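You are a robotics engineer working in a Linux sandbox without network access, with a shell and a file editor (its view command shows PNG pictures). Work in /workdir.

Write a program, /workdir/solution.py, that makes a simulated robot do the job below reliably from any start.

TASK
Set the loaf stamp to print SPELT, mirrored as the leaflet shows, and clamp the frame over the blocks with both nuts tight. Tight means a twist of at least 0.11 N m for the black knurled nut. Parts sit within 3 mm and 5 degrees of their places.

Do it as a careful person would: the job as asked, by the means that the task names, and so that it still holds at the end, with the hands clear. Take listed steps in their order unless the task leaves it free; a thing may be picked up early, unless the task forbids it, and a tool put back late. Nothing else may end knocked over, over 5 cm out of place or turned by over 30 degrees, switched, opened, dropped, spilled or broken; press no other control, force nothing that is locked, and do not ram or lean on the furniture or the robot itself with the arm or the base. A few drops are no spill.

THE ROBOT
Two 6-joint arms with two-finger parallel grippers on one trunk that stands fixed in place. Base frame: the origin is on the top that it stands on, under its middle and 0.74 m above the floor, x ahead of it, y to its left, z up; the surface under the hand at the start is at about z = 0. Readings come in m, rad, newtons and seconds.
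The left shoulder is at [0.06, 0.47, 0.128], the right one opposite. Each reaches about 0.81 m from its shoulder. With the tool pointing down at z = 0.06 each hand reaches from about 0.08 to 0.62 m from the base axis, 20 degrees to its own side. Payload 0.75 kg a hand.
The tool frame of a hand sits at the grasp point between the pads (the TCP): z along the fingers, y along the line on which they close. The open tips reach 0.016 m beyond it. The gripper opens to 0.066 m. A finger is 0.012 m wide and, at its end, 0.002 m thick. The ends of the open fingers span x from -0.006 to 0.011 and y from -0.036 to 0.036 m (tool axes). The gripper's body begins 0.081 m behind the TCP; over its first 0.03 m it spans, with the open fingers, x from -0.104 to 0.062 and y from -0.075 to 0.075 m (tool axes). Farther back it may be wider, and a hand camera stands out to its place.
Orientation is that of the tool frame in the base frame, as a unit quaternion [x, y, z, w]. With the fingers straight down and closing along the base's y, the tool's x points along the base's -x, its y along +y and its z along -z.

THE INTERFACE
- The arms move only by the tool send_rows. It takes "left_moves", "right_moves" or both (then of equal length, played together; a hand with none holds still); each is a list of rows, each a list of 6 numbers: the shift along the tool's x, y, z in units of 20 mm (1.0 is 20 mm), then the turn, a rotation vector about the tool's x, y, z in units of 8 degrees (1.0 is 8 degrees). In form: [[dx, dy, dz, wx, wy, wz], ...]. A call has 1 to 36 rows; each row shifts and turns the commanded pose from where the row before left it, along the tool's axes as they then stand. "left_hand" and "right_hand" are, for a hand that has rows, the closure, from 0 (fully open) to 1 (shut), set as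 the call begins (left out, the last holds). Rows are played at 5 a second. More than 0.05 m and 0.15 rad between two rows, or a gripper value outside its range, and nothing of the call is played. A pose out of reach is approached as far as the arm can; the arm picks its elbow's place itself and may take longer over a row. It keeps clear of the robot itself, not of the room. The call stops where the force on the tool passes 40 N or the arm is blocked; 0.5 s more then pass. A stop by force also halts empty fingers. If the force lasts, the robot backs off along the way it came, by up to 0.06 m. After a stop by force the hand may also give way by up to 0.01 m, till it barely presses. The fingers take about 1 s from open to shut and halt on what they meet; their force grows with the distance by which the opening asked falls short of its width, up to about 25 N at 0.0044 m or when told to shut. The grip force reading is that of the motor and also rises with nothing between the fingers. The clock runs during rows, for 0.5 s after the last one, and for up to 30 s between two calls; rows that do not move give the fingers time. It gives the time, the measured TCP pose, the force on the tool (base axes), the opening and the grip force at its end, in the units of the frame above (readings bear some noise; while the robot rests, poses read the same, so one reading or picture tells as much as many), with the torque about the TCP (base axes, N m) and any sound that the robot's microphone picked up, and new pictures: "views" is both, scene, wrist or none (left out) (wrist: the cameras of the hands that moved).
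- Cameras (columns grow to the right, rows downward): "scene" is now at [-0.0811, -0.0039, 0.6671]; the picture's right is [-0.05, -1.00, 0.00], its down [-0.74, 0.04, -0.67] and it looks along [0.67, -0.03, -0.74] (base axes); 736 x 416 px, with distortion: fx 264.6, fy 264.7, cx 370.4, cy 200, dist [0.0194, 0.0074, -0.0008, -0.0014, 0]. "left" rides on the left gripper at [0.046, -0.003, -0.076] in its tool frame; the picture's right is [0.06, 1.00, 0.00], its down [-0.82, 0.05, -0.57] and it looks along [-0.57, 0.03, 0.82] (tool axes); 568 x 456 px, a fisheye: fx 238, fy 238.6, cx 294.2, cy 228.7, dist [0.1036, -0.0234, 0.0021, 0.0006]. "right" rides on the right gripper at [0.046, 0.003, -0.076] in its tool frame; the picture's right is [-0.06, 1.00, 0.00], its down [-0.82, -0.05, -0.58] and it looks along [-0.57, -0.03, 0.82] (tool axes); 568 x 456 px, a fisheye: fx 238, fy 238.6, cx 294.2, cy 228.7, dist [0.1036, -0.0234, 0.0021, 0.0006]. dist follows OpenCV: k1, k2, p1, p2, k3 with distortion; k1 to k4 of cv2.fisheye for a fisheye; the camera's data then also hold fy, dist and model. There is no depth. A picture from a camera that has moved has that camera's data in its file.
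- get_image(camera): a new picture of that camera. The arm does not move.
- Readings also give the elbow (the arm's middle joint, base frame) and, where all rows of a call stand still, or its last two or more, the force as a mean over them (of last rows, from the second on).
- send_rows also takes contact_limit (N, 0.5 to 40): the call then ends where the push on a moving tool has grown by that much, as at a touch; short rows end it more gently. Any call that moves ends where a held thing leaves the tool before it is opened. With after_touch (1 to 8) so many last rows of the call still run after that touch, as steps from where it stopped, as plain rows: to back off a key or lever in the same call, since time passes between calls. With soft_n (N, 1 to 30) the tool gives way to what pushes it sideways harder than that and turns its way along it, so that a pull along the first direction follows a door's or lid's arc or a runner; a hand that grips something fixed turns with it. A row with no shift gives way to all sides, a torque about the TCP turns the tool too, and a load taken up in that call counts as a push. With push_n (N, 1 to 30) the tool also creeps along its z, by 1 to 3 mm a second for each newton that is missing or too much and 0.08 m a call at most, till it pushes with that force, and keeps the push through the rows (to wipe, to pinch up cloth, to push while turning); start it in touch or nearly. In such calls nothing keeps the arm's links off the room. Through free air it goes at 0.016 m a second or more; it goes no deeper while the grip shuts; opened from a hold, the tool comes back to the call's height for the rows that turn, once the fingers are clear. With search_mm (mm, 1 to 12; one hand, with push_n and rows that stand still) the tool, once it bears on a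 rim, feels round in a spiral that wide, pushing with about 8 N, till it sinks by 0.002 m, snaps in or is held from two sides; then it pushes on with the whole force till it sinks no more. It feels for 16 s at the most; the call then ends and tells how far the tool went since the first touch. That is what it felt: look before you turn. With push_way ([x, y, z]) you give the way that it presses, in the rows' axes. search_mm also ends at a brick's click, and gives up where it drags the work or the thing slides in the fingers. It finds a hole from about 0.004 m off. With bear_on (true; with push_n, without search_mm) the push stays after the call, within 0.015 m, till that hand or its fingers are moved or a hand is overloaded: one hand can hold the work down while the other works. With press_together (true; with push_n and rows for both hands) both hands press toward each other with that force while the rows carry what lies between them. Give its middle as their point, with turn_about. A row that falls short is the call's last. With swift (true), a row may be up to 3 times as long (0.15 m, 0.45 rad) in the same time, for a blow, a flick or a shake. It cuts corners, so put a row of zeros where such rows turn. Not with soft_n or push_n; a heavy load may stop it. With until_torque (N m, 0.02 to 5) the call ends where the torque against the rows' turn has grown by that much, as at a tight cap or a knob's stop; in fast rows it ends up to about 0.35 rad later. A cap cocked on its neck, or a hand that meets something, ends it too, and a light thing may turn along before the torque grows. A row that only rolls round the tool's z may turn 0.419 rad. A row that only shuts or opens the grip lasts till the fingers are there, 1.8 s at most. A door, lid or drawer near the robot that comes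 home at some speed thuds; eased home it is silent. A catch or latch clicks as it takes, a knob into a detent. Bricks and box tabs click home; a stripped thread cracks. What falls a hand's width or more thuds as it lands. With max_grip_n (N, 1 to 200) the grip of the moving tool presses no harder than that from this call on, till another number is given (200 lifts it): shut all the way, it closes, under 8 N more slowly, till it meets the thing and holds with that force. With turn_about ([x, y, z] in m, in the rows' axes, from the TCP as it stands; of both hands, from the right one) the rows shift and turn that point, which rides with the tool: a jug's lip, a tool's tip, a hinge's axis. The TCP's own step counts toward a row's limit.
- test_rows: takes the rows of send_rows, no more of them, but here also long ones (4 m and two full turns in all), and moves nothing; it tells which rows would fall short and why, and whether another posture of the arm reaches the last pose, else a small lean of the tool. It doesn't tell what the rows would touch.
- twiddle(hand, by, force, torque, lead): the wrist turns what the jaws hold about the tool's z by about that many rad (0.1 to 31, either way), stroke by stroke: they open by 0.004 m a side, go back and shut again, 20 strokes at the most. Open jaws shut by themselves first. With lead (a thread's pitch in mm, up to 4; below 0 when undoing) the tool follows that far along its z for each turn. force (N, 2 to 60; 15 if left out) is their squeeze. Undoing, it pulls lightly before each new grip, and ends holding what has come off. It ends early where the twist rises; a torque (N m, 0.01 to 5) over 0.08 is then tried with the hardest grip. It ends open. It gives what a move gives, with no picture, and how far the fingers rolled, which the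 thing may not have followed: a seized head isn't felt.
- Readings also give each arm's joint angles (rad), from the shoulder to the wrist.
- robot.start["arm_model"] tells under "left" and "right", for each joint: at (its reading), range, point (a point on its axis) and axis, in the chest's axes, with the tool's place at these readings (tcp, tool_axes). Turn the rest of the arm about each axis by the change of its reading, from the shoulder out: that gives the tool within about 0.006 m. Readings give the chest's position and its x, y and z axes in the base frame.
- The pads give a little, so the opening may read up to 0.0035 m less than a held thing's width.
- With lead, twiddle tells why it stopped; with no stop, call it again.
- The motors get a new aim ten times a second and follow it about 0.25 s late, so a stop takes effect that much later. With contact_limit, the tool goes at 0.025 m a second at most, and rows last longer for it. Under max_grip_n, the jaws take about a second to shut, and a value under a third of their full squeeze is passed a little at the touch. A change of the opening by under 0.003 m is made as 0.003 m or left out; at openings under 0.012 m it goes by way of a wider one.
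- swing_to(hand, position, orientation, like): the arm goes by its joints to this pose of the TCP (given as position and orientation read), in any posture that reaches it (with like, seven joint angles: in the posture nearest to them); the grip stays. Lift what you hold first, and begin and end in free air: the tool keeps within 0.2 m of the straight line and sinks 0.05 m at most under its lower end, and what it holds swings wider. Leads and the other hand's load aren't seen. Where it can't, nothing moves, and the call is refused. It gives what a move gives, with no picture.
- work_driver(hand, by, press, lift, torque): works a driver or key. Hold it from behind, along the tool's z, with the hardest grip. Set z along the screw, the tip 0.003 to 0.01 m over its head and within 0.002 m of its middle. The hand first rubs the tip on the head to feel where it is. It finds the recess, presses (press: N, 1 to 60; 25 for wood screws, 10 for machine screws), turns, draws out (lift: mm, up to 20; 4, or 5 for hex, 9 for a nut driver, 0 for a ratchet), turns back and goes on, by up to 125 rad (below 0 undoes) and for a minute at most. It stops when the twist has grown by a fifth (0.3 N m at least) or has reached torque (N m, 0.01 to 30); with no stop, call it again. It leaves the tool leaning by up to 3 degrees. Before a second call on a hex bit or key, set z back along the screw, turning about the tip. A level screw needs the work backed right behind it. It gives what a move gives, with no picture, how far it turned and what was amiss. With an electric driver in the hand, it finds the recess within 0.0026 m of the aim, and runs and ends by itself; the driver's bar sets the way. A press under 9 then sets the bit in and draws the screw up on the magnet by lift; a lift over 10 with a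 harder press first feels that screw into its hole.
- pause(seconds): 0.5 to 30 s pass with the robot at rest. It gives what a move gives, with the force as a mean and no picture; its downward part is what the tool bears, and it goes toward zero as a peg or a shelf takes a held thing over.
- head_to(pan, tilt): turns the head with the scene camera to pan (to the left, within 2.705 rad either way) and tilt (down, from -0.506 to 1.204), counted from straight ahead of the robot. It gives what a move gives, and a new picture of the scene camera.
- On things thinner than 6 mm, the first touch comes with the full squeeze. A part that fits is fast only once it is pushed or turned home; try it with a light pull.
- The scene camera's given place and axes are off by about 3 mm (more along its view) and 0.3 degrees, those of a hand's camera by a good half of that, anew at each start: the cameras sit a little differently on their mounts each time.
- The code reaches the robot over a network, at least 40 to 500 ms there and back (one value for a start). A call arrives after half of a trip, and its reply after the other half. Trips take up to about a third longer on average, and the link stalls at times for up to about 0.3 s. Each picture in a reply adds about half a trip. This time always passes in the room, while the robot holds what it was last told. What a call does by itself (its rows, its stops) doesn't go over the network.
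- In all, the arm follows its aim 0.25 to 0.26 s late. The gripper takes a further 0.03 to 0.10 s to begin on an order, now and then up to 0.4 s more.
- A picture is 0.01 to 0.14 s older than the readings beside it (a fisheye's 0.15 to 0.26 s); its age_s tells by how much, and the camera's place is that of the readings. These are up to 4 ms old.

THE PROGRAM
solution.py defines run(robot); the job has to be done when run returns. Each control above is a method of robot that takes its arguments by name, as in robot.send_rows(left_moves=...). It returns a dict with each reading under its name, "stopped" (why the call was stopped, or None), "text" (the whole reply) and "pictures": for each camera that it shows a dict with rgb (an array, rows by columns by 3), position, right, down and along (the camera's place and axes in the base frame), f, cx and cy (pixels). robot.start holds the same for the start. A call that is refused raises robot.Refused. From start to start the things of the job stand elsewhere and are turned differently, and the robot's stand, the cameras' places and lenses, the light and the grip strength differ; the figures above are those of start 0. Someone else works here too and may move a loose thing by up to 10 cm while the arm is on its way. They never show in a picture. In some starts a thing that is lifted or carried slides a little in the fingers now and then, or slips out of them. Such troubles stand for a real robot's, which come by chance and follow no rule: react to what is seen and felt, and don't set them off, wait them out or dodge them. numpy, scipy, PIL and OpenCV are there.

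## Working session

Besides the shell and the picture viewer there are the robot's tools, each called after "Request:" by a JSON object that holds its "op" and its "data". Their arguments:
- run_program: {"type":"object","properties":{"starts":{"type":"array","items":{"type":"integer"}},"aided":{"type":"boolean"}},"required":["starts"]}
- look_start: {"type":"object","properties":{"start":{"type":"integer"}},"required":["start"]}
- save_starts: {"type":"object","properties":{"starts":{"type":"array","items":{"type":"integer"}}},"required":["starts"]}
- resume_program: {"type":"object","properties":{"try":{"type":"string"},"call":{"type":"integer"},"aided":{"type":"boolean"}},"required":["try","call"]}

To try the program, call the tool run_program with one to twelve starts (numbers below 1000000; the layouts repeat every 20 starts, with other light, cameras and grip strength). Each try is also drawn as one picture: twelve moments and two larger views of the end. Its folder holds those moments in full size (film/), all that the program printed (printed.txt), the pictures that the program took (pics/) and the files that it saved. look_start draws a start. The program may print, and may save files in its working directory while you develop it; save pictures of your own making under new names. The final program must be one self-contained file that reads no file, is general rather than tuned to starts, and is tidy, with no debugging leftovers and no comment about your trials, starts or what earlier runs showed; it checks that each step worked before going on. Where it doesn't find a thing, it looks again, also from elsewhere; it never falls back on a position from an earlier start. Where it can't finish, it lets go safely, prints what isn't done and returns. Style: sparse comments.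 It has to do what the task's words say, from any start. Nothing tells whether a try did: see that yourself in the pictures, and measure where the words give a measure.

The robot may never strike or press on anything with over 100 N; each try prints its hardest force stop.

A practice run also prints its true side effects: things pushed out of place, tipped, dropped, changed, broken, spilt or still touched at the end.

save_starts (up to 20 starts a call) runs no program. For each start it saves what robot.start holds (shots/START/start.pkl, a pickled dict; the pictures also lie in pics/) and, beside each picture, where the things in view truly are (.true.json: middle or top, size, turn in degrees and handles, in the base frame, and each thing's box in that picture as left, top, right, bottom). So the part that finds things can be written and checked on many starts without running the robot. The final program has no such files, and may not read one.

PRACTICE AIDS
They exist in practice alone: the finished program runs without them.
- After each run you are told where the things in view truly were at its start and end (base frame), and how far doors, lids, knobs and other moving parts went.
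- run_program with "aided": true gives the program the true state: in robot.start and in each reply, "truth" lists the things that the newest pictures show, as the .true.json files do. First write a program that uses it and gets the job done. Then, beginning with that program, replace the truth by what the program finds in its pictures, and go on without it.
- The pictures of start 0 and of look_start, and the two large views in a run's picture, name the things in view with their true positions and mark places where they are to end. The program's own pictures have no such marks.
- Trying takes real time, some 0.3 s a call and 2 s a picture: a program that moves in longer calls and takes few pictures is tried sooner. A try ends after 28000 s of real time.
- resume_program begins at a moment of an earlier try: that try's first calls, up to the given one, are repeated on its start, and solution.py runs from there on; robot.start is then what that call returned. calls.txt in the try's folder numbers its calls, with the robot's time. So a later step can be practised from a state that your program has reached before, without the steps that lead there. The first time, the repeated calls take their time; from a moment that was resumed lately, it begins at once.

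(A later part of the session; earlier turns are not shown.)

```bash
cd /workdir && cat src/e_arm.py
```

```text
# ---------------------------------------------------------------- the arms

JOINTS = [0, 1, 3, 4, 5, 6]
FULL_OPENING = 66 * MM
WRIST_BACK = 0.2
PLANNED_REACH = 0.591
GREATEST_REACH = 0.602
TIP = np.array([2, 0, 17]) * MM
DOWN = spin(EY, np.pi)
ROW_UNITS = np.repeat([20 * MM, 8 * DEG], 3)


class Arm:
    """Moves one hand by its joints, allowing for their friction and for the errors of their readings."""

    def __init__(self, robot, hand):
        self.robot, self.hand, self.side = robot, hand, 1 if hand == 'left' else -1
        model = robot.start['arm_model'][hand]
        self.axes = unit(np.array(model['axis'])[JOINTS])
        self.points = np.array(model['point'])[JOINTS] + robot.start['chest position']
        self.zero, self.limits = np.array(model['at'])[JOINTS], np.array(model['range'])[JOINTS]
        self.end = pose(np.add(model['tcp'], robot.start['chest position']),
                        Rotation.from_matrix(np.transpose(model['tool_axes'])).as_matrix())
        self.mount = inv(self.read_pose(robot.start)) @ camera_pose(robot.start['pictures'][hand])
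        self.errors = np.zeros(15)  # joint readings, place of the shoulder, seat of the camera
        self.bias, self.drag = np.zeros(6), np.zeros(6)
        self.sightings, self.held, self.grip, self.command = [], None, None, None
        self.note(robot.start)

    def chain(self, q):
        """The tool's pose by the model, and how it moves with each joint."""
        m, axes, points = np.eye(4), [], []
        for axis, point, angle in zip(self.axes, self.points, q - self.zero):
            axes.append(m[:3, :3] @ axis)
            points.append(apply(m, point))
            r = cv2.Rodrigues(axis * angle)[0]
            m = m @ pose(point - r @ point, r)
        m = m @ self.end
        return m, np.c_[np.cross(axes, m[:3, 3] - points), axes].T

    def tool(self, q=None, errors=None):
        errors = self.errors if errors is None else errors
        return shift(*errors[6:9]) @ self.chain((self.q if q is None else q) + errors[:6])[0]

    def camera(self, q, errors):
        return self.tool(q, errors) @ pose(errors[9:12], errors[12:]) @ self.mount

    def joints_for(self, goal, near=None, reach=GREATEST_REACH):
        """The joint readings at which the tool truly has this pose, or None."""
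        goal = shift(*-self.errors[6:9]) @ goal
        if not 0.83 - reach < norm(apply(goal, -EZ * WRIST_BACK) - self.points[1]) < reach:
            return None
        q = (self.zero if near is None else near) + self.errors[:6]
        for _ in range(25):
            m, slopes = self.chain(q)
            roll = yaw_of(inv(m) @ goal)
            q[5] += roll * np.sign(slopes[3:, 5] @ m[:3, 2])
            error = np.r_[goal[:3, 3] - m[:3, 3], rotvec(goal @ inv(m @ spin(EZ, roll)))]
            if norm(error) < 2e-6:
                q -= self.errors[:6]
                if near is None:
                    q[5] = (q[5] + np.pi) % (2 * np.pi) - np.pi
                room = np.minimum(q - self.limits[:, 0], self.limits[:, 1] - q).min()
                return q if room > (0.1 if reach < GREATEST_REACH else 0.01) and q[4] > 0.2 else None
            step = np.linalg.solve(slopes, error)
            q += step * min(1, 0.4 / np.abs(step).max())
        return None

    def reaches(self, goal):
        return self.joints_for(goal, reach=PLANNED_REACH) is not None

    def read_pose(self, reply):
        return pose(reply[self.hand + '_position'], Rotation.from_quat(reply[self.hand + '_orientation']).as_matrix())

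    def note(self, reply):
        """Takes in a reply; the pose reading is finer than the joint readings and sharpens them."""
        self.reply, self.width = reply, reply[self.hand + '_width']
        q = np.array(reply[self.hand + '_joint angles'])[JOINTS]
        (m, slopes), read = self.chain(q), self.read_pose(reply)
        weights = np.repeat([6, 1], 3)
        error = np.r_[read[:3, 3] - m[:3, 3], rotvec(read @ inv(m))] * weights
        self.q = q + np.linalg.lstsq(np.vstack([slopes * weights[:, None], np.eye(6)]),
                                     np.r_[error, np.zeros(6)], rcond=None)[0]

    def lead(self, q, way):
        """By how much the command must lead the joints to move them this way (0 leaves them at rest)."""
        lever = norm((apply(self.chain(q)[0], -EZ * WRIST_BACK) - self.points[1])[:2])
        sag = np.array([0, 4.5 - 65 * lever, -4, 0, 0, 0]) * 1e-3
        friction = np.array([2, 6.5 + 29 * lever, 6.8, 3, 3, 3]) * 1e-3
        return sag + self.bias + way * (friction + self.drag)

    def take_command(self):
        """Makes the commanded pose a known one, as is needed at first and after a stop."""
        m = self.chain(self.q + self.lead(self.q, 0))[0]
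        self.note(self.robot.swing_to(hand=self.hand, position=m[:3, 3].tolist(),
                                      orientation=Rotation.from_matrix(m[:3, :3]).as_quat().tolist(),
                                      like=list(self.reply[self.hand + '_joint angles'])))
        self.command = m

    def send(self, commands, picture=False, opening=None, **options):
        if self.command is None:
            self.take_command()
        rows = []
        for goal in commands:
            step = twist(inv(self.command) @ goal)
            for left in range(int(max(norm(step[:3]) / 0.047, norm(step[3:]) / 0.145)) + 1, 0, -1):
                step = twist(inv(self.command) @ goal) / left
                rows.append((step / ROW_UNITS).tolist())
                self.command = self.command @ pose(step[:3], step[3:])
        while rows:
            batch, rows = rows[:36], rows[36:]
            if picture and not rows:
                options['views'] = 'wrist'
            if not self.play(batch, opening, **options):
                raise Trouble('the %s arm stopped: %s' % (self.hand, self.reply['stopped'] or 'out of reach'))

    def play(self, rows, opening=None, **options):
        """Sends rows as they are and tells whether all were played."""
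        if opening is not None:
            options[self.hand + '_hand'] = float(np.clip(1 - opening / FULL_OPENING, 0, 1))
        command, self.command = self.command, None
        self.note(self.robot.send_rows(**{self.hand + '_moves': rows}, **options))
        if self.reply['stopped'] or 'out of reach' in self.reply['text']:
            return False
        self.command = command
        return True

    def roll(self, angle, step, wait=0, rest=0, **options):
        """Turns the wrist alone, with so many still rows before and after."""
        count = int(np.ceil(abs(angle) / step))
        if self.command is not None:
            self.command = self.command @ spin(EZ, angle)
        still, turning = [[0] * 6], [[0] * 5 + [angle / count / ROW_UNITS[5]]]
        return self.play(still * wait + turning * count + still * rest, **options)

    def torque(self):
        return self.reply[self.hand + '_ft_torque'][2]

    def line(self, start, goal, speed):
        """Joint readings along a straight way of the tool."""
        end = self.joints_for(goal, start if norm(rotvec(inv(self.tool(start)) @ goal)) < 0.1 else None)
        if end is None:
            raise Trouble('a place is out of the %s arm\'s reach' % self.hand)
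        a, b = self.tool(start)[:3, 3], goal[:3, 3]
        turn = max(norm(rotvec(inv(self.tool(start)) @ goal)), abs(end - start)[5] - abs(end - start)[0])
        count, path = int(max(norm(b - a) / speed, turn / 0.13)) + 1, []
        for t in np.arange(1, count) / count:
            q = start + (end - start) * t
            on_line = self.joints_for(pose(a + (b - a) * t, self.tool(q)[:3, :3]), q)
            path.append(q if on_line is None else on_line)
        return path + [end]

    def move(self, *goals, speed=0.03, free=True, picture=False, **options):
        """Takes the tool through the goals; moves through free air also teach the joints' friction."""
        commands, q, way = [], self.q, np.zeros(6)
        for goal in goals:
            start, path = q, self.line(q, goal, speed)
            moving = np.abs(np.array(path) - start).max(0) > 4e-4
            for point in path + path[-1:]:
                way = np.where(np.abs(point - q) > 1e-5, np.sign(point - q), way) * moving
                commands.append(self.chain(point + self.lead(point, way))[0])
                q = point
        self.send(commands + commands[-1:] * 2 + [self.chain(q + self.lead(q, 0))[0]], picture, **options)
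        short = np.clip(q - self.q, -0.02, 0.02) * np.abs(way)
        dbg('move', self, q, way, free)  #dbg
        if free:
            self.bias += 0.2 * short
            self.drag = np.clip(self.drag + 0.08 * short * way, -0.003, 0.01)
        return self.view() if picture else None

    def miss(self, goal, point=TIP):
        return apply(self.tool(), point) - apply(goal, point)

    def settle(self, goal, within=0.7 * MM, height=2 * MM, speed=0.015):
        """Moves to the goal and goes on correcting till the fingertips are there."""
        for _ in range(6):
            miss = self.miss(goal)
            if norm(miss[:2]) < within and abs(miss[2]) < height and norm(rotvec(inv(goal) @ self.tool())) < 8 * within:
                return
            self.move(goal, speed=speed)

    def fingers(self, opening, rows=4):
        if self.command is None:
            self.take_command()
        self.send([self.command] * rows, opening=opening)

    def view(self):
        picture = (self.reply['pictures'] or self.robot.get_image(camera=self.hand)['pictures'])[self.hand]
        return View(picture, self.camera(self.q, self.errors), self.tool(), self.width)

    def learn(self, view, seen, true):
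        """Refits the arm's errors to one more picture in which a thing of known pose was seen."""
        self.sightings.append((self.q, inv(view.camera) @ seen, true))
        expected = np.r_[[0.012] * 3, [0.06] * 3, [0.012] * 3, [0.0025] * 3, [0.004] * 3]

        def misfit(errors):
            return np.concatenate([errors / expected] + [
                twist(inv(true) @ self.camera(q, errors) @ seen) / spread(0.3, 0.5, 0.2, 0.12)
                for q, seen, true in self.sightings])

        self.errors = least_squares(misfit, self.errors, x_scale=expected, loss='soft_l1', f_scale=2).x
        dbg('learn', self, misfit(self.errors)[15:])  #dbg


def hand_points(opening):
    """Points over the fingers and the gripper's body, each with the room that it should keep."""
    rows = []
    for h in np.r_[0:40:4, 40:70:8] * MM:
        for x in np.linspace(-4 * MM - 0.5 * h, 8 * MM + 0.3 * h, 5):
            for y in (opening / 2, opening / 2 + 2 * MM + 0.37 * h):
                rows += [(x, side * y, TIP[2] - h, 0.5 * MM + 0.08 * h) for side in (-1, 1)]
    for z in (-0.081, -0.14):
        rows += [(*p, 8 * MM) for p in grid(np.linspace(-0.104, 0.062, 10), np.linspace(-0.075, 0.075, 9), z).reshape(-1, 3)]
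    rows += [(x, y, -0.068, 5 * MM) for x in (0.03, 0.046, 0.062) for y in (-0.015, 0, 0.015)]
    return np.array(rows)
```

```bash
cd /workdir && sed -n 1,330p src/f_job.py
```

```text
# ---------------------------------------------------------------- the job

TRAVEL_HEIGHT = 122 * MM
LEAST_LIFT = 110 * MM
STROKE = 70 * DEG
THREAD_START = 5.5 * MM
NUT_OPENING = 32 * MM
TIGHT = 0.14  # N m; a stop on torque comes somewhat later than told

# Heights over a part's place: of the highest rim on which it may catch, and at which it comes to rest.
RIMS = {'block': (POCKET_DEPTH, 0), 'frame': (BLOCK_TOP + 2 * MM - POCKET_DEPTH, 0),
        'nut': (STUD_TOP - FRAME_TOP, THREAD_START)}
NUDGES = np.array([(0, 0), (0, 0), (1.2, 0), (-1.2, 0), (0, 1), (0, -1), (2.2, 0), (-2.2, 0), (0, 0)]) * MM


class Grip:
    """One way to hold a thing: the tool's pose in the thing's axes."""

    def __init__(self, width, height, turn, lean, past=0.0, along=0.0, cost=0.0):
        self.width, self.turn, self.lean = width * MM, turn, lean
        self.opening = min(self.width + 10 * MM, FULL_OPENING)
        self.points = hand_points(self.opening)
        self.tool = (shift(along * MM, 0, height * MM) @ spin(EZ, turn * DEG) @ spin(EY, -lean * DEG) @ DOWN
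                     @ shift(*EZ * past * MM - TIP))
        self.cost = cost + abs(lean) / 10


GRIPS = {
    'block': [Grip(24 if turn % 180 else 30, 23, turn, lean, past, cost=0.2 * (7 - past))
              for turn in (0, 180, 90, 270) for lean in (0, 10, 20, -15, 30, -30, 45, -45, 55, -55) for past in (7, 1)]
             + [Grip(24, 14, turn, lean, 3) for turn in (90, 270) for lean in (135, -135, 145, -145, 155, -155)],
    'frame': [Grip(54, 0.3 + 5 * np.sin(abs(lean) * DEG), turn, lean, along=along, cost=abs(along) / 8)
              for turn in (0, 180) for lean in (0, 10, 15, 20, 25, 30, 35, -15, -30)
              for along in (0, -12, 12, -30, 30)],
    'nut': [Grip(26, 1.5 + 5 * np.sin(abs(lean) * DEG), turn, lean, past=3 * (abs(lean) > 30))
            for turn in range(0, 360, 30) for lean in (0, 15, -15, 30, -30, 45, -45, 55, -55)],
}

# How a part may be put down on its way; a block that lies face down is first laid on its end.
RESTS = {'block': [shift()] + [resting('block', spin(EX, a * DEG)) for a in (100, -100)],
         'frame': [shift()], 'nut': [shift()]}


def sits(thing, place):
    """Whether the part lies at this place; the blocks leave a frame that is down no play along the row."""
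    d = inv(place) @ thing.pose
    across = abs(d[1, 3]) if thing.kind == 'frame' else norm(d[:2, 3])
    turned = 0 if thing.kind == 'nut' else abs(yaw_of(d))
    return (across < 2.5 * MM and -3 * MM < d[2, 3] < RIMS[thing.kind][1] + 3 * MM
            and tilt_of(d) < (1.5 if thing.kind == 'frame' else 7) * DEG and turned < 5 * DEG)


class Job:
    def __init__(self, robot):
        self.robot = robot
        self.arms = [Arm(robot, 'left'), Arm(robot, 'right')]
        self.board = self.leaflet = self.stock = None
        self.loose, self.parked, self.tight = [], set(), set()
        self.last_seen, self.prepared = {}, False

    # ---- what stands where

    def things(self, but=None):
        fitted = [part.at(self.stock.pose @ part.pose) for part in self.stock.parts.values()] if self.stock else []
        return [t for t in [self.board, self.leaflet, self.stock] + self.loose + fitted if t and t is not but]

    def occluders(self, thing):
        return [t for t in self.things() if t.kind not in ('board', 'leaflet')
                and (t.kind != thing.kind or t.kind in ('block', 'nut') and gap(t.pose, thing.pose) > 15 * MM)]

    def room(self, tool, points, but=None):
        """How much room the hand keeps from everything, beyond what it should."""
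        world = apply(tool, points[:, :3])
        near = [t for t in self.things(but) if t.kind not in ('block', 'nut') or gap(t.pose, tool) < 0.2]
        return (np.min([world[:, 2]] + [t.distance(world) for t in near], 0) - points[:, 3]).min()

    # ---- getting about

    def travel(self, arm, goal, picture=False):
        """Takes the hand up, across and down to the goal, with the other arm out of the way."""
        for other in self.arms:
            if other is not arm:
                self.park(other)
        self.parked.discard(arm)
        return self.cross(arm, goal, picture)

    def cross(self, arm, goal, picture=False):
        tops = [apply(t.pose, hull_points(t.kind))[:, 2].max() + 0.045 for t in self.loose]
        height = max([0.16 if self.last_seen and not arm.held else TRAVEL_HEIGHT] + tops)
        here, way = arm.tool(), []
        if gap(here, goal) > 0.012 or norm(rotvec(inv(here) @ goal)) > 0.2:
            for end in (here, goal):
                lifts = [shift(z=z) @ end for z in np.arange(height - end[2, 3], 0.008, -0.008)]
                way += [m for m in lifts if arm.joints_for(m) is not None][:1]
        return arm.move(*way, goal, picture=picture, opening=None if arm.held else FULL_OPENING)

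    def park(self, arm):
        if arm not in self.parked:
            self.cross(arm, shift(0.25, 0.38 * arm.side, 0.19) @ DOWN)
            self.parked.add(arm)

    def look(self, arm, point, distance, yaw=0.0, lean=0.0):
        """A picture of the point from the hand's camera, leaning as far as is needed; None if out of reach."""
        away = unit((point - arm.points[1]) * [1, 1, 0])
        for more in np.arange(0, 45, 5) * DEG:
            tool = (shift(*point) @ spin(np.cross(away, EZ), more) @ spin(EZ, yaw) @ spin(EY, -lean) @ DOWN
                    @ shift(-0.035, 0, -distance))
            if arm.reaches(tool) and self.room(tool, hand_points(FULL_OPENING)) > 5 * MM and tool[2, 3] > 0.1:
                return self.travel(arm, tool, picture=True)
        return None

    def arm_at(self, point):
        return self.arms[int(point[1] < 0)]

    # ---- finding things

    def scene(self, tilt=0.95, pan=0.0):
        for arm in self.arms:
            self.park(arm)
        picture = self.robot.head_to(pan=pan, tilt=tilt)['pictures']['scene']
        return View(picture, camera_pose(picture))

    def scenes(self):
        return (self.scene(tilt, pan) for pan, tilt in ((0, 0.95), (0.25, 0.85), (-0.25, 0.85)))

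    def find_furniture(self):
        for view in self.scenes():
            board, contrast = spot_outline(view, 'board', (0.38, 0, BOARD_TOP), (0.15, 0.3),
                                           np.arange(-116, -63, 2) * DEG)
            if contrast > 0.2:
                self.board = fit(board, [view], spread(10, 0.01, 0.01, 2), (3, 2, 2))[0]
                middle = apply(self.board.pose, [0, 0.18, -BOARD_TOP])
                leaflet, contrast = spot_outline(view, 'leaflet', middle, (0.08, 0.45),
                                                 yaw_of(self.board.pose) + np.arange(-21, 22, 3) * DEG)
                if contrast > 0.3:
                    self.leaflet = leaflet.at(leaflet.pose @ spin(EX, -28 * DEG))
                if self.find_stock(view):
                    return
        raise Trouble('the board and the stock are not in sight')

    def find_stock(self, view):
        stock, contrast = spot_outline(view, 'stock', apply(self.board.pose, EZ * STOCK_HEIGHT), (0.16, 0.3),
                                       np.arange(-180, 0, 3) * DEG)
        stock = fit(stock, [view], spread(10, 0.01, 0.01, 3), (4, 4, 2))[0]
        if self.stock and self.stock.parts:
            mark = stock.pose[:3, 0] @ self.stock.pose[:3, 0]
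        else:
            mark = triangle_contrast(view, stock)
        if contrast < 0.1 or abs(mark) < 0.25:
            return False
        self.stock = (self.stock or stock).at(stock.pose @ spin(EZ, np.pi * (mark < 0)))
        return True

    def see_stock(self, view, others=(), wobble=0.0):
        """Fits the stock in a hand's picture whose direction may be off by wobble; None if it isn't there."""
        others = self.occluders(self.stock) + list(others)
        turns = itertools.product((0, -wobble, wobble), repeat=2) if wobble else [(0, 0)]
        starts = [view.camera @ pose(turn=(a, b, 0)) @ inv(view.camera) @ self.stock.pose for a, b in turns]
        loose, reaches = (spread(20, 10, 5, 6), (16, 12, 8, 5, 3, 2, 2)) if wobble else (spread(4, 2, 0.7, 2), (6, 4, 3, 2, 2))
        stock, share, count = max(
            (fit(self.stock.at(start), [view], loose, reaches, others) for start in starts), key=lambda f: f[1])
        dbg('stock', self, view, stock, share, count)  #dbg
        return stock if share > 0.5 and count > 40 else None

    def follow_stock(self, view, others=()):
        """Brings the stock's pose up to date from a hand's picture; gives it as seen."""
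        stock = self.see_stock(view, others) or self.see_stock(view, others, 4 * DEG)
        if not stock or tilt_of(stock.pose) > 3 * DEG:
            raise Trouble('the stock is not where it was')
        self.stock.pose = levelled(stock.pose, self.stock.pose[2, 3])
        return stock.pose

    def calibrate(self, arm):
        """Learns the arm's errors from pictures of the stock taken in different postures."""
        row = self.stock.pose[:3, 0] * np.sign(self.stock.pose[1, 0]) * arm.side
        inward = np.arctan2(-row[1], -row[0])
        across = inward + arm.side * np.pi / 2
        for out, distance, yaw, lean in ((0.08, 0.12, across, 0), (0.08, 0.1, across, 30), (0.11, 0.11, inward, 30),
                                         (0.04, 0.07, inward, 0), (0.06, 0.08, across + arm.side * 1.3, 0),
                                         (0.12, 0.08, across, -10), (0.09, 0.09, (inward + across) / 2, 15)):
            if len(arm.sightings) == 5:
                return
            view = self.look(arm, self.stock.pose[:3, 3] + row * out, distance, yaw, lean * DEG)
            stock = view and self.see_stock(view, wobble=3.5 * DEG / (1 + len(arm.sightings)))
            if stock:
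                arm.learn(view, stock.pose, self.stock.pose)
        if len(arm.sightings) < 3:
            raise Trouble('the %s hand cannot make out the stock' % arm.hand)

    def remember(self, thing, score):
        thing.score = score
        rivals = [t for t in self.loose if t.kind == thing.kind
                  and (t.kind == 'frame' or norm(t.middle() - thing.middle()) < 18 * MM)]
        if all(t.score < score for t in rivals):
            self.loose = [t for t in self.loose if t not in rivals] + [thing]

    def forget(self, thing, lost=True):
        self.loose = [t for t in self.loose if t is not thing]
        if lost:
            self.last_seen[thing.kind, thing.glyph] = thing.middle()

    def notice(self, view):
        """Takes note of the blocks and nuts that stand upright on the board."""
        for score, thing in spot_blocks(view, BOARD_TOP) + spot_nuts(view, BOARD_TOP):
            clear = all(t.distance(thing.middle()) > 9 * MM for t in self.things() if t.kind in ('stock', 'frame'))
            if clear and within(apply(inv(self.board.pose), thing.middle()), 0.42, 0.17):
                self.remember(thing, score)

    def look_down(self, point):
        view = self.look(self.arm_at(point), point, 0.115, yaw_of(self.board.pose) + np.pi / 2, 10 * DEG)
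        if view:
            self.notice(view)
        return view

    def examine(self, kind, point):
        """Looks at a spot from several sides for a part that may lie any way up."""
        arm = self.arm_at(point)
        away = np.arctan2(*(point - arm.points[1])[1::-1])
        over_stock = within(apply(inv(self.stock.pose), point), 0.16, 0.065)
        point = np.r_[point[:2], 0.065 if over_stock else 0.03]
        views = (self.look(arm, point, 0.13 if kind == 'frame' else 0.09, away + turn * DEG, lean * DEG)
                 for turn, lean in ((85, 40), (0, 45), (0, -10), (-85, 40), (-50, 20), (50, 20), (0, 15)))
        views = list(itertools.islice(filter(None, views), 4))
        thing = len(views) > 1 and spot_stray(views, kind, point, self.board, self.things(self.board))
        dbg('examined', self, kind, point, views, thing)  #dbg
        if thing:
            self.remember(thing, 1.0)

    def search(self, kind, start, enough):
        """Looks for parts of this kind at the start, then all over the board and around it."""
        points, tried = [start], []
        for along, ahead in (((-0.28, -0.09, 0.09, 0.28), (-0.08, 0.04, 0.15)),
                             ((-0.4, -0.2, 0, 0.2, 0.4), (-0.19, -0.03, 0.09, 0.21))):
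            level = apply(self.board.pose, grid(along, ahead, 0.03).reshape(-1, 3))
            points += sorted(level, key=lambda p: norm(p - start))
        for point in points:
            view = self.look_down(point)
            spots = stray_spots(view, kind, self.board, self.things(self.board)) if view else []
            for spot in sorted(spots, key=lambda p: norm(p - start)) + [start] * (point is start):
                if not enough() and all(norm(spot - other) > 0.03 for other in tried):
                    tried.append(spot)
                    self.examine(kind, spot)
            if enough():
                return

    def find(self, kind, glyph, count, near):
        """The handiest of the so many loose parts of this kind, or a fallen block that may be one of them."""
        def known(glyph):
            return [t for t in self.loose if t.kind == kind and t.glyph == glyph]

        def enough():
            return len(known(glyph)) >= count or glyph and known(None)

        if not enough():
            self.search(kind, np.r_[self.last_seen.get((kind, glyph), near)[:2], 0.04], enough)
        self.last_seen.pop((kind, glyph), None)
        choice = known(glyph) if len(known(glyph)) >= count else known(None) or known(glyph)
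        if not choice:
            raise Trouble('the %s is not in sight' % (glyph + ' block' if glyph else kind))
        return min(choice, key=lambda t: norm(t.middle() - near) - (t.score > 0.85))

    # ---- taking and putting

    def effort(self, arm, grip, place, thing):
        """What it costs to hold the thing at this place with this grip; None if it can't be done."""
        tool = place @ grip.tool
        if tool[2, 2] > -0.45 or abs(tool[2, 1]) > 0.5:
            return None
        if not (arm.reaches(tool) and arm.reaches(shift(z=max(LEAST_LIFT - tool[2, 3], 0.02)) @ tool)):
            return None
        room = self.room(tool, grip.points, thing)
        return None if room < -4 * MM else max(0, -room) / MM * 2.5

    def free_spots(self, thing, near):
        radius = 0.14 if thing.kind == 'frame' else 0.045
        cells = apply(self.board.pose, grid(np.arange(-0.36, 0.37, 0.02), np.arange(-0.135, 0.14, 0.02)).reshape(-1, 3))
        room = np.min([t.distance(cells + EZ * 5 * MM) for t in self.things(thing) if t is not self.board], 0)
        cells = cells[room > radius]
        return cells[np.argsort(norm(cells[:, :2] - near))]

    def plan(self, thing, goals, fits):
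        """The arm, grip and place for the next move: one of the goals, or a spot on the way there."""
        def options(places, allowed):
            every = [(self.effort(arm, grip, place, thing), arm, grip, place) for arm in self.arms
                     for grip in GRIPS[thing.kind] for place in places if allowed(arm, grip, place @ grip.tool)]
            return sorted([(e + grip.cost, arm, grip, place) for e, arm, grip, place in every if e is not None],
                          key=lambda o: o[0])

        takes, puts = options([thing.pose], lambda *_: True), options(goals, fits)
        direct = [(a + b - grip.cost + self.preference(thing, grip, place), arm, grip, place)
                  for a, arm, grip, _ in takes for b, other, same, place in puts if other is arm and same is grip]
        best = min(direct if thing.glyph or thing.kind != 'block' else [], key=lambda o: o[0], default=None)
        if not puts or not takes:
            raise Trouble('the %s cannot be reached' % thing.kind)
        if best and best[0] < takes[0][0] + puts[0][0] + 2.8:
            return best[1:] + (True,)
        _, last_arm, last_grip, goal = puts[0]
        for rest, (_, arm, grip, _) in itertools.product(RESTS[thing.kind][:1 if best else None], takes[:40]):
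            near = (0.25, 0) if arm is not last_arm else (0.25, 0.1 * arm.side + goal[1, 3] / 2)
            for spot in self.free_spots(thing, near)[:24:3]:
                for turn in np.array([0, 180, 90, -90, 45, -45, 135, -135]) * DEG:
                    place = pose(spot, EZ * (yaw_of(goal) + turn)) @ rest
                    if self.effort(arm, grip, place, thing) == 0 and (
                            tilt_of(rest) > 1 or self.effort(last_arm, last_grip, place, thing) == 0):
                        return arm, grip, place, False
        if best:
            return best[1:] + (True,)
        raise Trouble('there is no way to bring the %s to its place' % thing.kind)

    def preference(self, thing, grip, place):
        """A little is added for turning on the way, and where the camera would look away from the stock."""
        tool = place @ grip.tool
        return (0.1 * abs(yaw_of(inv(thing.pose) @ place))
                + 0.3 * (tool[:2, 0] @ (self.stock.pose[:2, 3] - tool[:2, 3]) > 0))

    def see(self, thing, view):
        """Fits a thing where it is believed to lie; None if it isn't there."""
        others = self.occluders(thing)
        if thing.kind == 'block':
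            seen, share, _ = fit(thing, [view], spread(6, 3, 3, 8) if thing.glyph else spread(2, 2, 2, 2),
                                 (7, 4, 3, 2, 2), others)
            good = likeness(view, seen) > 0.75 if thing.glyph else share > 0.45
        elif thing.kind == 'nut':
            seen, share, _ = fit(thing, [view], spread(8, 0.1, 0.01, 0.01) if tilt_of(thing.pose) < 5 * DEG
                                 else spread(2, 2, 1, 0.01), (10, 6, 4, 4), others)
            good = share > 0.5 and is_black(view, seen)
        else:
            seen, share, _ = fit(thing, [view], spread(3, 1.5, 0.5, 2), (9, 6, 4, 2, 2), others)
            good = share > 0.6
```

```bash
cd /workdir && sed -n 330,630p src/f_job.py
```

```text
            good = share > 0.6
        dbg('see', self, view, seen, share, good)  #dbg
        return seen if good else None

    def take(self, arm, thing, grip):
        """Looks at the thing from close above and grips it."""
        view = self.travel(arm, shift(z=0.055) @ thing.pose @ grip.tool, picture=True)
        seen = self.see(thing, view)
        self.forget(thing)
        if not seen or gap(seen.pose, thing.pose) > 0.01 or thing.kind == 'frame' and not shows_end(view, seen):
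            self.notice(view)
            raise Trouble('the %s is not where it was' % thing.kind)
        thing.pose = levelled(seen.pose) if tilt_of(seen.pose) < 2 * DEG else seen.pose
        self.reach_down(arm, thing.pose @ grip.tool, grip.opening)
        arm.fingers(0)
        dbg('grip', self, arm, thing, thing.pose @ grip.tool)  #dbg
        if not -4 * MM < arm.width - grip.width < 2 * MM:
            self.let_go(arm, grip.opening)
            raise Trouble('the fingers missed the %s' % thing.kind)
        del self.last_seen[thing.kind, thing.glyph]
        arm.held, arm.grip = thing.at(inv(arm.tool()) @ thing.pose), grip
        arm.held.pose[1, 3] -= arm.held.middle()[1]

    def reach_down(self, arm, tool, opening, within=1.2 * MM):
        arm.move(shift(z=0.024) @ tool, opening=opening)
        arm.settle(shift(z=0.024) @ tool, 2 * MM, 4 * MM)
        arm.move(tool, speed=0.012, free=False)
        if arm.miss(tool)[2] > 7 * MM:
            raise Trouble('something is under the fingers')
        arm.settle(tool, within, 1.2 * MM)

    def let_go(self, arm, opening, picture=False):
        arm.fingers(opening)
        arm.held = None
        return arm.move(shift(z=0.04) @ arm.tool(), speed=0.015, picture=picture)

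    def check_hold(self, arm):
        if arm.held and arm.width < arm.grip.width - 8 * MM:
            thing, arm.held = arm.held, None
            self.forget(thing.at(arm.tool() @ thing.pose))
            raise Trouble('the %s slipped from the fingers' % thing.kind)

    def put_down(self, arm, place):
        thing, tool = arm.held, place @ inv(arm.held.pose)
        self.travel(arm, shift(z=0.012) @ tool)
        self.check_hold(arm)
        arm.move(shift(z=-1.5 * MM) @ tool, speed=0.006, free=False)
        self.let_go(arm, arm.grip.opening)
        if thing.glyph or thing.kind != 'block':
            self.remember(thing.at(place), 0.9)

    def fetch(self, name, kind, glyph, count, goals, fits):
        """Gets the part into a hand that can put it at one of the goals; gives the arm and the goal.

        A part that is found sitting at a goal stays there, and no arm is given.
        """
        for _ in range(6):
            places = [self.stock.pose @ goal for goal in goals]
            thing = self.find(kind, glyph, count, places[0][:3, 3])
            for goal, place in zip(goals, places):
                if thing.glyph == glyph and sits(thing, place):
                    self.forget(thing, lost=False)
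                    self.stock.parts[name] = thing.at(goal)
                    return None, goal
            arm, grip, place, final = self.plan(thing, places, fits)
            dbg('plan', self, thing, arm, grip, place, final)  #dbg
            self.take(arm, thing, grip)
            if final:
                return arm, inv(self.stock.pose) @ place
            self.put_down(arm, place)
            self.last_seen[kind, glyph] = place[:3, 3]
        raise Trouble('the %s could not be brought within reach' % kind)

    def see_held(self, arm, view):
        """Measures how the thing lies in the fingers."""
        held = arm.held.at(view.tool @ arm.held.pose)
        blocks = [t for t in self.things() if t.kind == 'block']
        if held.kind != 'frame':
            view = View(view.picture, view.camera, view.tool)
        free, reaches = (spread(3, 0.2, 1, 0.01), (8, 5, 4, 4)) if held.kind == 'nut' else (
            np.multiply(spread(3, 3, 3, 1), [1, 0.25, 1, 0.33, 1, 1]), (8, 5, 3, 2, 2))
        slid = [held.at(shift(z=-d * MM) @ held.pose) for d in ((0,) if held.kind == 'nut' else (0, 4, 8))]
        seen, share, _ = max((fit(start, [view], free, reaches, blocks) for start in slid), key=lambda f: f[1])
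        dbg('held', self, view, held, seen, share)  #dbg
        if likeness(view, seen) < 0.6 if held.kind == 'block' else share < 0.35:
            raise Trouble('the %s in the hand is not made out' % held.kind)
        arm.held = seen.at(inv(view.tool) @ seen.pose)
        return seen

    def aim(self, arm, view, goal):
        """Measures the held thing and the stock in one picture; gives the tool's pose that joins them."""
        self.check_hold(arm)
        return self.follow_stock(view, [self.see_held(arm, view)]) @ goal @ inv(arm.held.pose)

    def lower(self, arm, goal):
        """Brings the held part over its place and down; where it catches, it is lifted and aimed afresh."""
        rim, rest = RIMS[arm.held.kind]
        for nudge in NUDGES:
            tool = self.stock.pose @ goal @ inv(arm.held.pose)
            tool = self.aim(arm, self.travel(arm, shift(z=0.044) @ tool, picture=True), goal)
            arm.settle(shift(z=0.04) @ tool, 2 * MM, 6 * MM)
            view = arm.move(shift(z=rim + 4 * MM) @ tool, speed=0.01, picture=True)
            if arm.held.kind != 'nut':
                tool = self.aim(arm, view, goal)
            aimed = shift(*self.stock.pose[:2, :2] @ nudge) @ tool
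            arm.settle(shift(z=rim + 3 * MM) @ aimed, 0.6 * MM)
            dbg('hover', self, arm, tool)  #dbg
            for height in sorted({max(rim - 14 * MM, rest - 2.5 * MM), rest - 2.5 * MM}, reverse=True):
                arm.move(shift(z=height) @ aimed, speed=0.004, free=False)
                dbg('hover', self, arm, tool)  #dbg
                if arm.miss(tool)[2] > (height + 4 * MM if height > rest else rest + 2 * MM):
                    break
            else:
                return
            arm.move(shift(z=rim + 5 * MM) @ aimed, speed=0.006, free=False)
        raise Trouble('the %s does not go into its place' % arm.held.kind)

    def confirm(self, names, views):
        """Makes sure that these parts sit at their places; any that no view shows there counts as lost."""
        for view in filter(None, views):
            stock = self.see_stock(view)
            for name in list(names) if stock else ():
                part = self.stock.parts[name]
                seen = self.see(part.at(stock.pose @ part.pose), view)
                dbg('seated', self, name, seen, stock.pose @ part.pose)  #dbg
                if seen and sits(seen, stock.pose @ part.pose):
                    names.remove(name)
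            if not names:
                return
        for part in map(self.stock.parts.pop, names):
            self.forget(part.at(self.stock.pose @ part.pose))
        raise Trouble('the %s does not sit right' % part.kind)

    def overviews(self, along=0.0):
        """Pictures of the row from its two long sides."""
        point = apply(self.stock.pose, EX * along)
        across = np.arctan2(*self.stock.pose[1::-1, 1] * np.sign(self.stock.pose[0, 1]))
        return (self.look(self.arm_at(point), point, 0.1, across, lean * DEG) for lean in (30, 0))

    def release(self, arm, name, goal):
        self.stock.parts[name] = arm.held.at(goal)
        view = self.let_go(arm, arm.grip.opening, picture=True)
        self.confirm([name], itertools.chain([view], self.overviews(goal[0, 3])))

    # ---- the steps

    def prepare(self):
        if not self.stock:
            self.find_furniture()
        for arm in self.arms:
            self.calibrate(arm)
            for point in apply(self.board.pose, grid([-0.28 * arm.side], (-0.07, 0.04, 0.15), 0.03)[:, 0]):
                self.look_down(point)
        self.find('frame', None, 1, self.stock.pose[:3, 3])
        self.prepared = True
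        dbg('survey', self)  #dbg

    def set_block(self, k, glyph):
        goals = [shift(k * PITCH, 0, -POCKET_DEPTH) @ spin(EZ, turn) for turn in (0, np.pi)[:1 + (glyph == 'S')]]
        count = sum(g == glyph and pocket not in self.stock.parts for pocket, g in SETTING)
        arm, goal = self.fetch(k, 'block', glyph, count, goals,
                               lambda _, grip, __: grip.turn % 180 == 0 and 0 <= grip.lean <= 30)
        if arm:
            self.lower(arm, goal)
            self.release(arm, k, goal)

    def set_frame(self):
        if ('frame', None) not in self.last_seen:
            self.confirm([k for k, _ in SETTING], self.overviews())
        arm, goal = self.fetch('frame', 'frame', None, 1, [shift(), spin(EZ, np.pi)], lambda *_: True)
        if arm:
            self.lower(arm, goal)
            self.release(arm, 'frame', goal)

    def suits_stud(self, arm, tool):
        """Upright, the fingers across the row and clear of the blocks, the wrist free to turn."""
        along = tool[:3, 0] @ self.stock.pose[:3, 0]
        q = arm.joints_for(tool) if abs(along) > 0.99 and tool[2, 2] < -0.99 else None
        return q is not None and abs(q[5]) < arm.limits[5, 1] - STROKE

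    def set_nut(self, end):
        name, seat = ('nut', end), shift(end * STUD_X, 0, FRAME_TOP)
        if name not in self.stock.parts:
            arm, goal = self.fetch(name, 'nut', None, 2 - len(self.tight),
                                   [seat @ spin(EZ, turn * DEG) for turn in range(0, 360, 30)],
                                   lambda arm, _, tool: self.suits_stud(arm, tool))
            if arm:
                self.lower(arm, goal)
                arm.roll(STROKE / 2, 0.12)
                self.stock.parts[name], arm.held = arm.held.at(goal), None
                arm.roll(-STROKE / 2, 0.3, wait=3, opening=NUT_OPENING)
        self.tighten(*self.straddle(end))
        for view in filter(None, self.overviews(end * STUD_X)):
            nut = Thing('nut', self.follow_stock(view) @ seat)
            seen, share, _ = fit(nut, [view], spread(0.4, 5, 0.01, 0.01), (10, 6, 4, 4), self.occluders(nut))
            dbg('nutdown', self, view, seen, share, nut)  #dbg
            if share > 0.5 and seen.pose[2, 3] < nut.pose[2, 3] + 2.5 * MM:
                self.tight.add(end)
                return
        raise Trouble('the nut is not down on the frame')

    def straddle(self, end):
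        """Brings open fingers down on both sides of the nut on this stud."""
        def tool_at(stock, turn):
            return stock @ shift(end * STUD_X, 0, FRAME_TOP + 5 * MM) @ spin(EZ, turn) @ DOWN @ shift(z=-TIP[2])

        ways = [(arm, turn) for arm in self.arms for turn in (0, np.pi)
                if self.suits_stud(arm, tool_at(self.stock.pose, turn))
                and arm.reaches(shift(z=0.04) @ tool_at(self.stock.pose, turn))]
        if not ways:
            raise Trouble('the nut cannot be reached')
        arm, turn = min(ways, key=lambda way: way[0] in self.parked)
        view = self.travel(arm, shift(z=0.04) @ tool_at(self.stock.pose, turn), picture=True)
        stock = self.follow_stock(view)
        self.confirm([('nut', end)], itertools.chain([view], self.overviews(end * STUD_X)))
        tool = tool_at(stock, turn)
        if gap(arm.tool(), tool) > 0.012:
            self.travel(arm, shift(z=0.04) @ tool)
        self.reach_down(arm, tool, NUT_OPENING + 4 * MM, 0.8 * MM)
        return arm, tool

    def tighten(self, arm, tool):
        """Runs the nut down in short strokes that keep the fingers off the blocks, then draws it tight."""
        def turned():
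            return yaw_of(inv(tool) @ arm.tool())

        stops = 0
        for _ in range(55):
            if stops or norm(arm.miss(tool) * [1, 1, 0.6]) > 2 * MM:
                arm.fingers(NUT_OPENING)
                arm.settle(tool @ spin(EZ, turned()), 1.2 * MM, 2.5 * MM)
            arm.roll(-STROKE / 2 - turned(), 0.4, wait=3, opening=NUT_OPENING)
            free = arm.roll(STROKE, 0.14, wait=4, opening=0, until_torque=TIGHT)
            dbg('stroke', self, arm, tool)  #dbg
            if abs(arm.width - 2 * NUT_RADIUS) > 3 * MM:
                raise Trouble('the fingers missed the nut')
            stops = 0 if free else stops + 1
            if stops > 1 and abs(arm.torque()) > TIGHT + 0.08 or stops == 4:
                self.let_go(arm, NUT_OPENING)
                return
        raise Trouble('the nut does not get tight')

    # ---- the whole

    def recover(self, failures):
        """Frees the hands; after several failures the stock is looked for anew."""
        for arm in self.arms:
            try:
                self.check_hold(arm)
            except Trouble as trouble:
                print(trouble)
            if arm.held:
                self.set_aside(arm)
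            elif failures and arm.tool()[2, 3] < 0.1:
                self.let_go(arm, min(max(arm.width + 4 * MM, 32 * MM), FULL_OPENING))
        if failures % 3 == 2 and self.stock:
            self.find_stock(self.scene())

    def set_aside(self, arm):
        thing = arm.held.at(arm.tool() @ arm.held.pose)
        for spot in self.free_spots(thing, thing.pose[:2, 3]):
            place = pose(spot, EZ * yaw_of(thing.pose))
            if self.effort(arm, arm.grip, place, thing) == 0:
                return self.put_down(arm, place)
        raise Trouble('there is no room to put the %s down' % thing.kind)

    def steps_left(self):
        parts = self.stock.parts if self.stock else {}
        steps = [('finding the parts', self.prepared, self.prepare)]
        steps += [('the %s block in pocket %d' % (glyph, k + 4), k in parts, functools.partial(self.set_block, k, glyph))
                  for k, glyph in SETTING]
        steps += [('the frame', 'frame' in parts, self.set_frame)]
        steps += [('the %s nut' % which, end in self.tight, functools.partial(self.set_nut, end))
                  for which, end in (('first', 1), ('second', -1))]
        return [(name, step) for name, done, step in steps if not done]

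    def attempt(self, step, failures):
        try:
            self.recover(failures)
            step()
            return True
        except (Trouble, self.robot.Refused) as trouble:
            print(trouble)
            return False

    def work(self):
        failures = collections.Counter()
        while self.steps_left() and max(failures.values(), default=0) < 10:
            name, step = self.steps_left()[0]
            if not self.attempt(step, failures[name]):
                failures[name] += 1
            else:  #dbg
                dbg('checkpoint', self, str(len(self.steps_left())))  #dbg
        any(self.attempt(lambda: list(map(self.park, self.arms)), 0) for _ in range(3))
        left = [name for name, _ in self.steps_left()]
        print('Not done: ' + ', '.join(left) if left else 'The stamp is set and clamped.')


def run(robot):
    Job(robot).work()
```

```bash
cd /workdir && cat harness.py ex.py droptest.py devmode.sh final.sh build.sh show.sh; df -h /workdir; nproc; ls runs
```

```text
import sys, pickle, time, traceback, os, copy
import numpy as np, cv2
import core as c
np.set_printoptions(precision=1,suppress=True,linewidth=200)
S=dict(n=0,truth={},moves=[],quiet=set())
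class Rec:
    def __init__(s,robot):
        s._r=robot; s.start=robot.start; s.Refused=robot.Refused; s.log=[]; s._truth(robot.start)
    def _truth(s,r):
        if r.get('truth'):
            for nm in {t['name'] for t in r['truth']}: S['truth'][nm]=[t for t in r['truth'] if t['name']==nm]
    def __getattr__(s,name):
        def call(**kw):
            S['n']+=1
            if S['n']>S.get('limit',800): raise RuntimeError('call limit')
            try: r=getattr(s._r,name)(**kw)
            except s.Refused as e:
                s.log.append((name,kw,('refused',str(e)))); raise
            s.log.append((name,kw,r)); s._truth(r); S['t']=r.get('t'); return r
        return call
class Replay:
    class Refused(Exception): pass
    def __init__(s,f): s.start,s.log=pickle.load(open(f,'rb')); s.i=0
    def __getattr__(s,name):
        def call(**kw):
            if s.i>=len(s.log): raise SystemExit('end of log')
            n,k,r=s.log[s.i]; s.i+=1
            if n!=name: raise SystemExit('diverged at %d: %s vs %s'%(s.i,n,name))
            if isinstance(r,tuple): raise s.Refused(r[1])
            return r
        return call
OUT=[]
def P(*a):
    line='[%d] '%S['n']+' '.join(str(x) for x in a); OUT.append(line)
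def vs_truth(t,job=None):
    key={'block':'block','nut':'nut','frame':'frame','stock':'stock'}[t.kind]
    T=[x for nm,l in S['truth'].items() if key in nm for x in l]
    if not T: return ''
    m=c.apply(t.pose,c.EZ*{'block':.0187,'nut':.0065,'frame':.004,'stock':.026-c.STOCK_HEIGHT}[t.kind])
    x=min(T,key=lambda x:np.linalg.norm(x['centre']-m))
    return '%s d%s yaw %.1f tilt %.1f/%s'%(x['name'][:10],(m-x['centre'])*1e3,(c.yaw_of(t.pose)/c.DEG-x['yaw']+90)%180-90,c.tilt_of(t.pose)/c.DEG,x['tilt'])
def tw(m): t=c.twist(m); return '%s%s'%(t[:3]*1e3,t[3:]/c.DEG)
def overlay(view,things,name):
    k=2; im=cv2.resize((255*(view.picture['rgb']/255.)**.7).astype(np.uint8),None,fx=k,fy=k,interpolation=cv2.INTER_CUBIC)[...,::-1].copy()
    for t,oth in things:
        f=view.find_edges(t,2,oth)
        if not len(f): continue
        uv=view.project(c.apply(t.pose,f[:,:3])); e=((f[:,3:5]-uv)*f[:,5:7]).sum(1)
        for p,ee,w in zip((uv+.5)*k-.5,e,f[:,8]): cv2.circle(im,(int(p[0]*16),int(p[1]*16)),20,(0,255,0) if abs(ee)<.9 and w>.3 else (0,0,255),-1,cv2.LINE_AA,4)
    os.makedirs('ov',exist_ok=True); cv2.imwrite('ov/%03d_%s.jpg'%(S['n'],name),cv2.rotate(im,cv2.ROTATE_180))
def oth(job,t): return job.occluders(t)
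def dbg(what,*a):
    if what=='move':
        arm,q,way,free=a; S['moves'].append((S['n'],arm.hand,q,arm.q,way,free,arm.bias.copy(),arm.drag.copy(),(arm.tool()[:3,3]-arm.tool(q)[:3,3])*1e3,arm.held.kind if arm.held else None))
    elif what=='learn':
        arm,m=a; P('learn',arm.hand,arm.errors*1e3,'max misfit %.1f'%abs(m).max())
    elif what=='stock':
        job,view,st,share,n=a; P('  stock %.2f %d'%(share,n),tw(c.inv(job.stock.pose)@st.pose),vs_truth(st))
        if S.get('ov') or share<.6: overlay(view,[(st,oth(job,st))],'stock')
    elif what=='stray':
        views,t,score,share=a; P('    hyp votes %.2f share %.2f'%(score,share),vs_truth(t))
    elif what=='examined':
        job,kind,point,views,t=a; P('  EXAMINED',kind,(point*1e3).round(),len(views),(t.glyph,vs_truth(t)) if t else None)
        os.makedirs('ex',exist_ok=True); pickle.dump((kind,point,[(v.picture,v.camera,v.tool,job.arm_at(point).width) for v in views],job.board,job.things(job.board),copy.deepcopy(S['truth'])),open('ex/%03d.pkl'%S['n'],'wb'))
    elif what=='nutdown':
        job,view,t,share,nut=a; P('  NUTDOWN %.2f'%share,tw(c.inv(nut.pose)@t.pose),vs_truth(t))
    elif what=='see':
        job,view,t,share,good=a; P('  see',t.kind,t.glyph,'%.2f'%share,'like %.2f'%c.likeness(view,t) if t.glyph else '',good,vs_truth(t))
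        if S.get('ov') or not good: overlay(view,[(t,oth(job,t))],'see')
    elif what=='grip':
        job,arm,t,tool=a; P('  grip w %.1f'%(arm.width*1e3),'miss',arm.miss(tool)*1e3)
    elif what=='plan':
        job,t,arm,g,place,final=a; P('PLAN',t.kind,t.glyph,'at',(t.pose[:3,3]*1e3).round(),arm.hand,'turn',g.turn,'lean',g.lean,'cost %.1f'%g.cost,'to',(place[:3,3]*1e3).round(),'final' if final else 'RELAY')
    elif what=='held':
        job,view,h,t,share=a; P('  held %.2f'%share,'like %.2f'%c.likeness(view,t) if t.glyph else '',tw(c.inv(h.pose)@t.pose),vs_truth(t))
        if S.get('ov') or share<.6: overlay(view,[(t,oth(job,t))],'held')
    elif what=='hover':
        job,arm,tool=a; P('  hover',tw(c.inv(tool@arm.held.pose)@arm.tool()@arm.held.pose),'F',arm.reply[arm.hand+'_contact_force'])
    elif what=='seated':
        job,k,seen,place=a; P('  SEATED',k,tw(c.inv(place)@seen.pose) if seen else None)
    elif what=='stroke':
        job,arm,tool=a; r=arm.reply; P('  stroke',tw(c.inv(tool)@arm.tool()),'w %.1f'%(arm.width*1e3),'T',arm.torque(),(r['stopped'] or '')[:90])
    elif what=='survey':
        for t in a[0].loose: P('found',t.kind,t.glyph,'%.2f'%getattr(t,'score',0),vs_truth(t))
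    elif what=='checkpoint':
        job,name=a; r=job.robot; job.robot=None
        for x in job.arms: x.robot=None
        os.makedirs('ck',exist_ok=True); pickle.dump(job,open('ck/%s.pkl'%name,'wb')); job.robot=r
        for x in job.arms: x.robot=r
        P('checkpoint',name); S.setdefault('marks',[]).append((name,S['n']))
    else: P(what,*a)
c.dbg=dbg
c.print=lambda *a:(P('PRINT',*a),print(*a))
def restore(f,robot):
    job=pickle.load(open(f,'rb')); job.robot=robot
    for x in job.arms: x.robot=robot; x.note(robot.start)
    return job
def drive(robot,fn=None,ov=False):
    rec=Rec(robot); t0=time.process_time(); S['ov']=ov
    try: (fn or c.run)(rec)
    except Exception: P(traceback.format_exc()); print(traceback.format_exc()[-400:])
    finally:
        open('log.txt','w').write('\n'.join(OUT)+'\n'); pickle.dump(S['moves'],open('moves.pkl','wb'))
        if not isinstance(robot,Replay): pickle.dump((robot.start,rec.log),open('rec.pkl','wb'))
        print('calls',S['n'],'t',S.get('t'),'cpu %.0f'%(time.process_time()-t0),' '.join('%s:%d'%m for m in S.get('marks',[])))
if __name__=='__main__':
    r=Replay(os.path.abspath(sys.argv[1])+'/rec.pkl'); os.makedirs('/workdir/replay',exist_ok=True); os.chdir('/workdir/replay'); drive(r,ov=len(sys.argv)>2)
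import sys,pickle,glob,cv2,numpy as np,time
import harness as H, core as c
from mont import mont
def load(f):
    kind,point,vs,board,others,truth=pickle.load(open(f,'rb'))
    H.S['truth']=truth
    return kind,point,[c.View(*v) for v in vs],board,others
def show(fs,out='/tmp/m.png',scale=.62):
    ims=[]
    for f in fs:
        kind,point,views,board,others=load(f)
        row=[v.picture['rgb'][...,::-1].copy() for v in views]; blank=[row[0]*0]*(4-len(row))
        ims+=row+blank+[cv2.applyColorMap(np.uint8((c.colour_votes(v,kind,board)+1)*127),cv2.COLORMAP_JET) for v in views]+blank
    mont(ims,out,4,scale)
def test(f,n=4):
    kind,point,views,board,others=load(f); H.OUT.clear(); t0=time.time()
    t=c.spot_stray(views,kind,point,board,others)
    print(f[-22:],kind,(point*1e3).round(),len(views),'%.1fs'%(time.time()-t0),'->',(t.glyph,H.vs_truth(t)) if t else None)
    for l in H.OUT[:n]: print(l[4:])
    return t,views
if __name__=='__main__':
    if sys.argv[1]=='show': show(sys.argv[2:])
    else:
        for f in sys.argv[2:]: test(f,int(sys.argv[1]))
import sys
sys.path.insert(0,'/workdir')
import numpy as np, harness as H, core as c
from core import *
def true_thing(t):
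    kind=[k for k in ('block','nut','frame') if k in t['name']][0]
    return kind
def work(robot):
    rng=np.random.default_rng(int(abs(robot.start['left_position'][0])*1e5))
    job=Job(robot); job.find_furniture()
    for arm in job.arms:
        job.calibrate(arm)
        for point in apply(job.board.pose, grid([-0.28*arm.side],(-0.07,0.04,0.15),0.03)[:,0]): job.look_down(point)
    off=job.stock.pose[:3,3]-H.S['truth']['walnut stamp stock'][0]['centre']; off[2]=0
    f=H.S['truth']['keeper frame'][0]
    job.examine('frame',np.array(f['centre'])+off)
    job.loose=[t for t in job.loose if t.kind!='frame']+[Thing('frame',pose(np.r_[(f['centre']+off)[:2],.012],EZ*f['yaw']*DEG))]
    def drop(thing,at,tilt):
        takes=sorted([(e+g.cost,i,a,g) for a in job.arms for i,g in enumerate(GRIPS[thing.kind]) for e in [job.effort(a,g,thing.pose,thing)] if e is not None and a.reaches(pose(np.r_[at,.125])@DOWN@spin(EY,0)) or False],key=lambda o:o[:2]) 
        takes=[t for t in takes if t[0]<6]
        if not takes: return
        _,_,arm,g=takes[0]; job.take(arm,thing,g)
        for _ in range(30):
            a=rng.uniform(0,6.3); goal=pose(np.r_[at,.125],np.array([np.cos(a),np.sin(a),0])*tilt*DEG)@spin(EZ,rng.uniform(0,6.3))@DOWN
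            if arm.reaches(goal): break
        job.travel(arm,goal); arm.fingers(.066,8); arm.held=None
        arm.move(shift(z=.035)@pose(np.r_[at,.125])@spin(EZ,0)@pose(turn=goal[:3,:3])) if arm.joints_for(shift(z=.035)@goal) is not None else None
        job.last_seen['x']=1
        job.look_down(np.r_[at,.05])
        job.loose=[t for t in job.loose if norm(t.middle()[:2]-at)>.09 or t in before]
        robot.head_to(pan=0,tilt=.95)
        name={'nut':'nut','frame':'frame'}.get(thing.kind) or ('wheat' if thing.glyph=='ear' else 'letter-'+thing.glyph.lower())
        T=[x for nm,l in H.S['truth'].items() if name in nm for x in l]
        x=min(T,key=lambda x:norm(np.array(x['centre'][:2])-at)); H.P('DROPPED',x['name'],x['centre'],x['yaw'],x['tilt'])
        p=np.array(x['centre'])+off+rng.normal(size=3)*.008
        n=len(job.loose); job.examine(thing.kind,p)
        job.last_seen.clear()
    order=[t for t in job.loose if t.kind=='block']+[t for t in job.loose if t.kind=='nut']+[t for t in job.loose if t.kind=='frame']
    for i,thing in enumerate(order):
        before=list(job.loose)
        side=1 if thing.pose[1,3]>0 else -1
        if i%2==0 or thing.kind=='frame': at=apply(job.stock.pose,[rng.uniform(-.11,.11),rng.uniform(-.04,.04),0])[:2]
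        else: at=np.array([rng.uniform(.23,.3),side*rng.uniform(-.02,.2)])
        if side<0: at[1]=min(at[1],.04)
        try: drop(thing,at,rng.choice([0,15,30,45]) if thing.kind!='frame' else 8)
        except Trouble as e:
            print(e)
            for a in job.arms: a.held=None
def run(robot):
    H.drive(robot,work)
#!/bin/sh
cd /workdir; ./build.sh; printf "import sys\nsys.path.insert(0,'/workdir')\nimport harness\ndef run(robot):\n    harness.drive(robot,ov=${1:-False})\n" > solution.py
#!/bin/sh
# builds the self-contained solution.py
cd /workdir; ./build.sh; grep -v '#dbg$' core.py > solution.py; python3 -m pyflakes solution.py 2>/dev/null; python3 -c "import solution"; wc -l solution.py
#!/bin/sh
cd /workdir; cat src/*.py > core.py
#!/bin/sh
# show.sh run from to
awk -F'[][]' -v a=$2 -v b=$3 '$2>=a && $2<=b' /workdir/runs/$1*/log.txt | cut -c1-${4:-170}
Filesystem      Size  Used Avail Use% Mounted on
/dev/vda        252G  5.0G   77G   7% /
2
002_start1
003_start0
004_start3
004_start9
005_start15
005_start3
005_start9
006_start15
006_start3
007_start0
007_start11
007_start15
007_start3
008_start3
009_start3
010_start3
011_start3
012_start3
013_start3
014_start3
015_start3
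016_start3
017_start3
018_start3
019_start3
020_start3
021_start1
021_start2
022_start2
023_start10
023_start12
023_start13
023_start4
023_start5
023_start6
023_start7
023_start8
024_start0
024_start11
024_start13
024_start15
025_start14
025_start16
025_start17
025_start19
```

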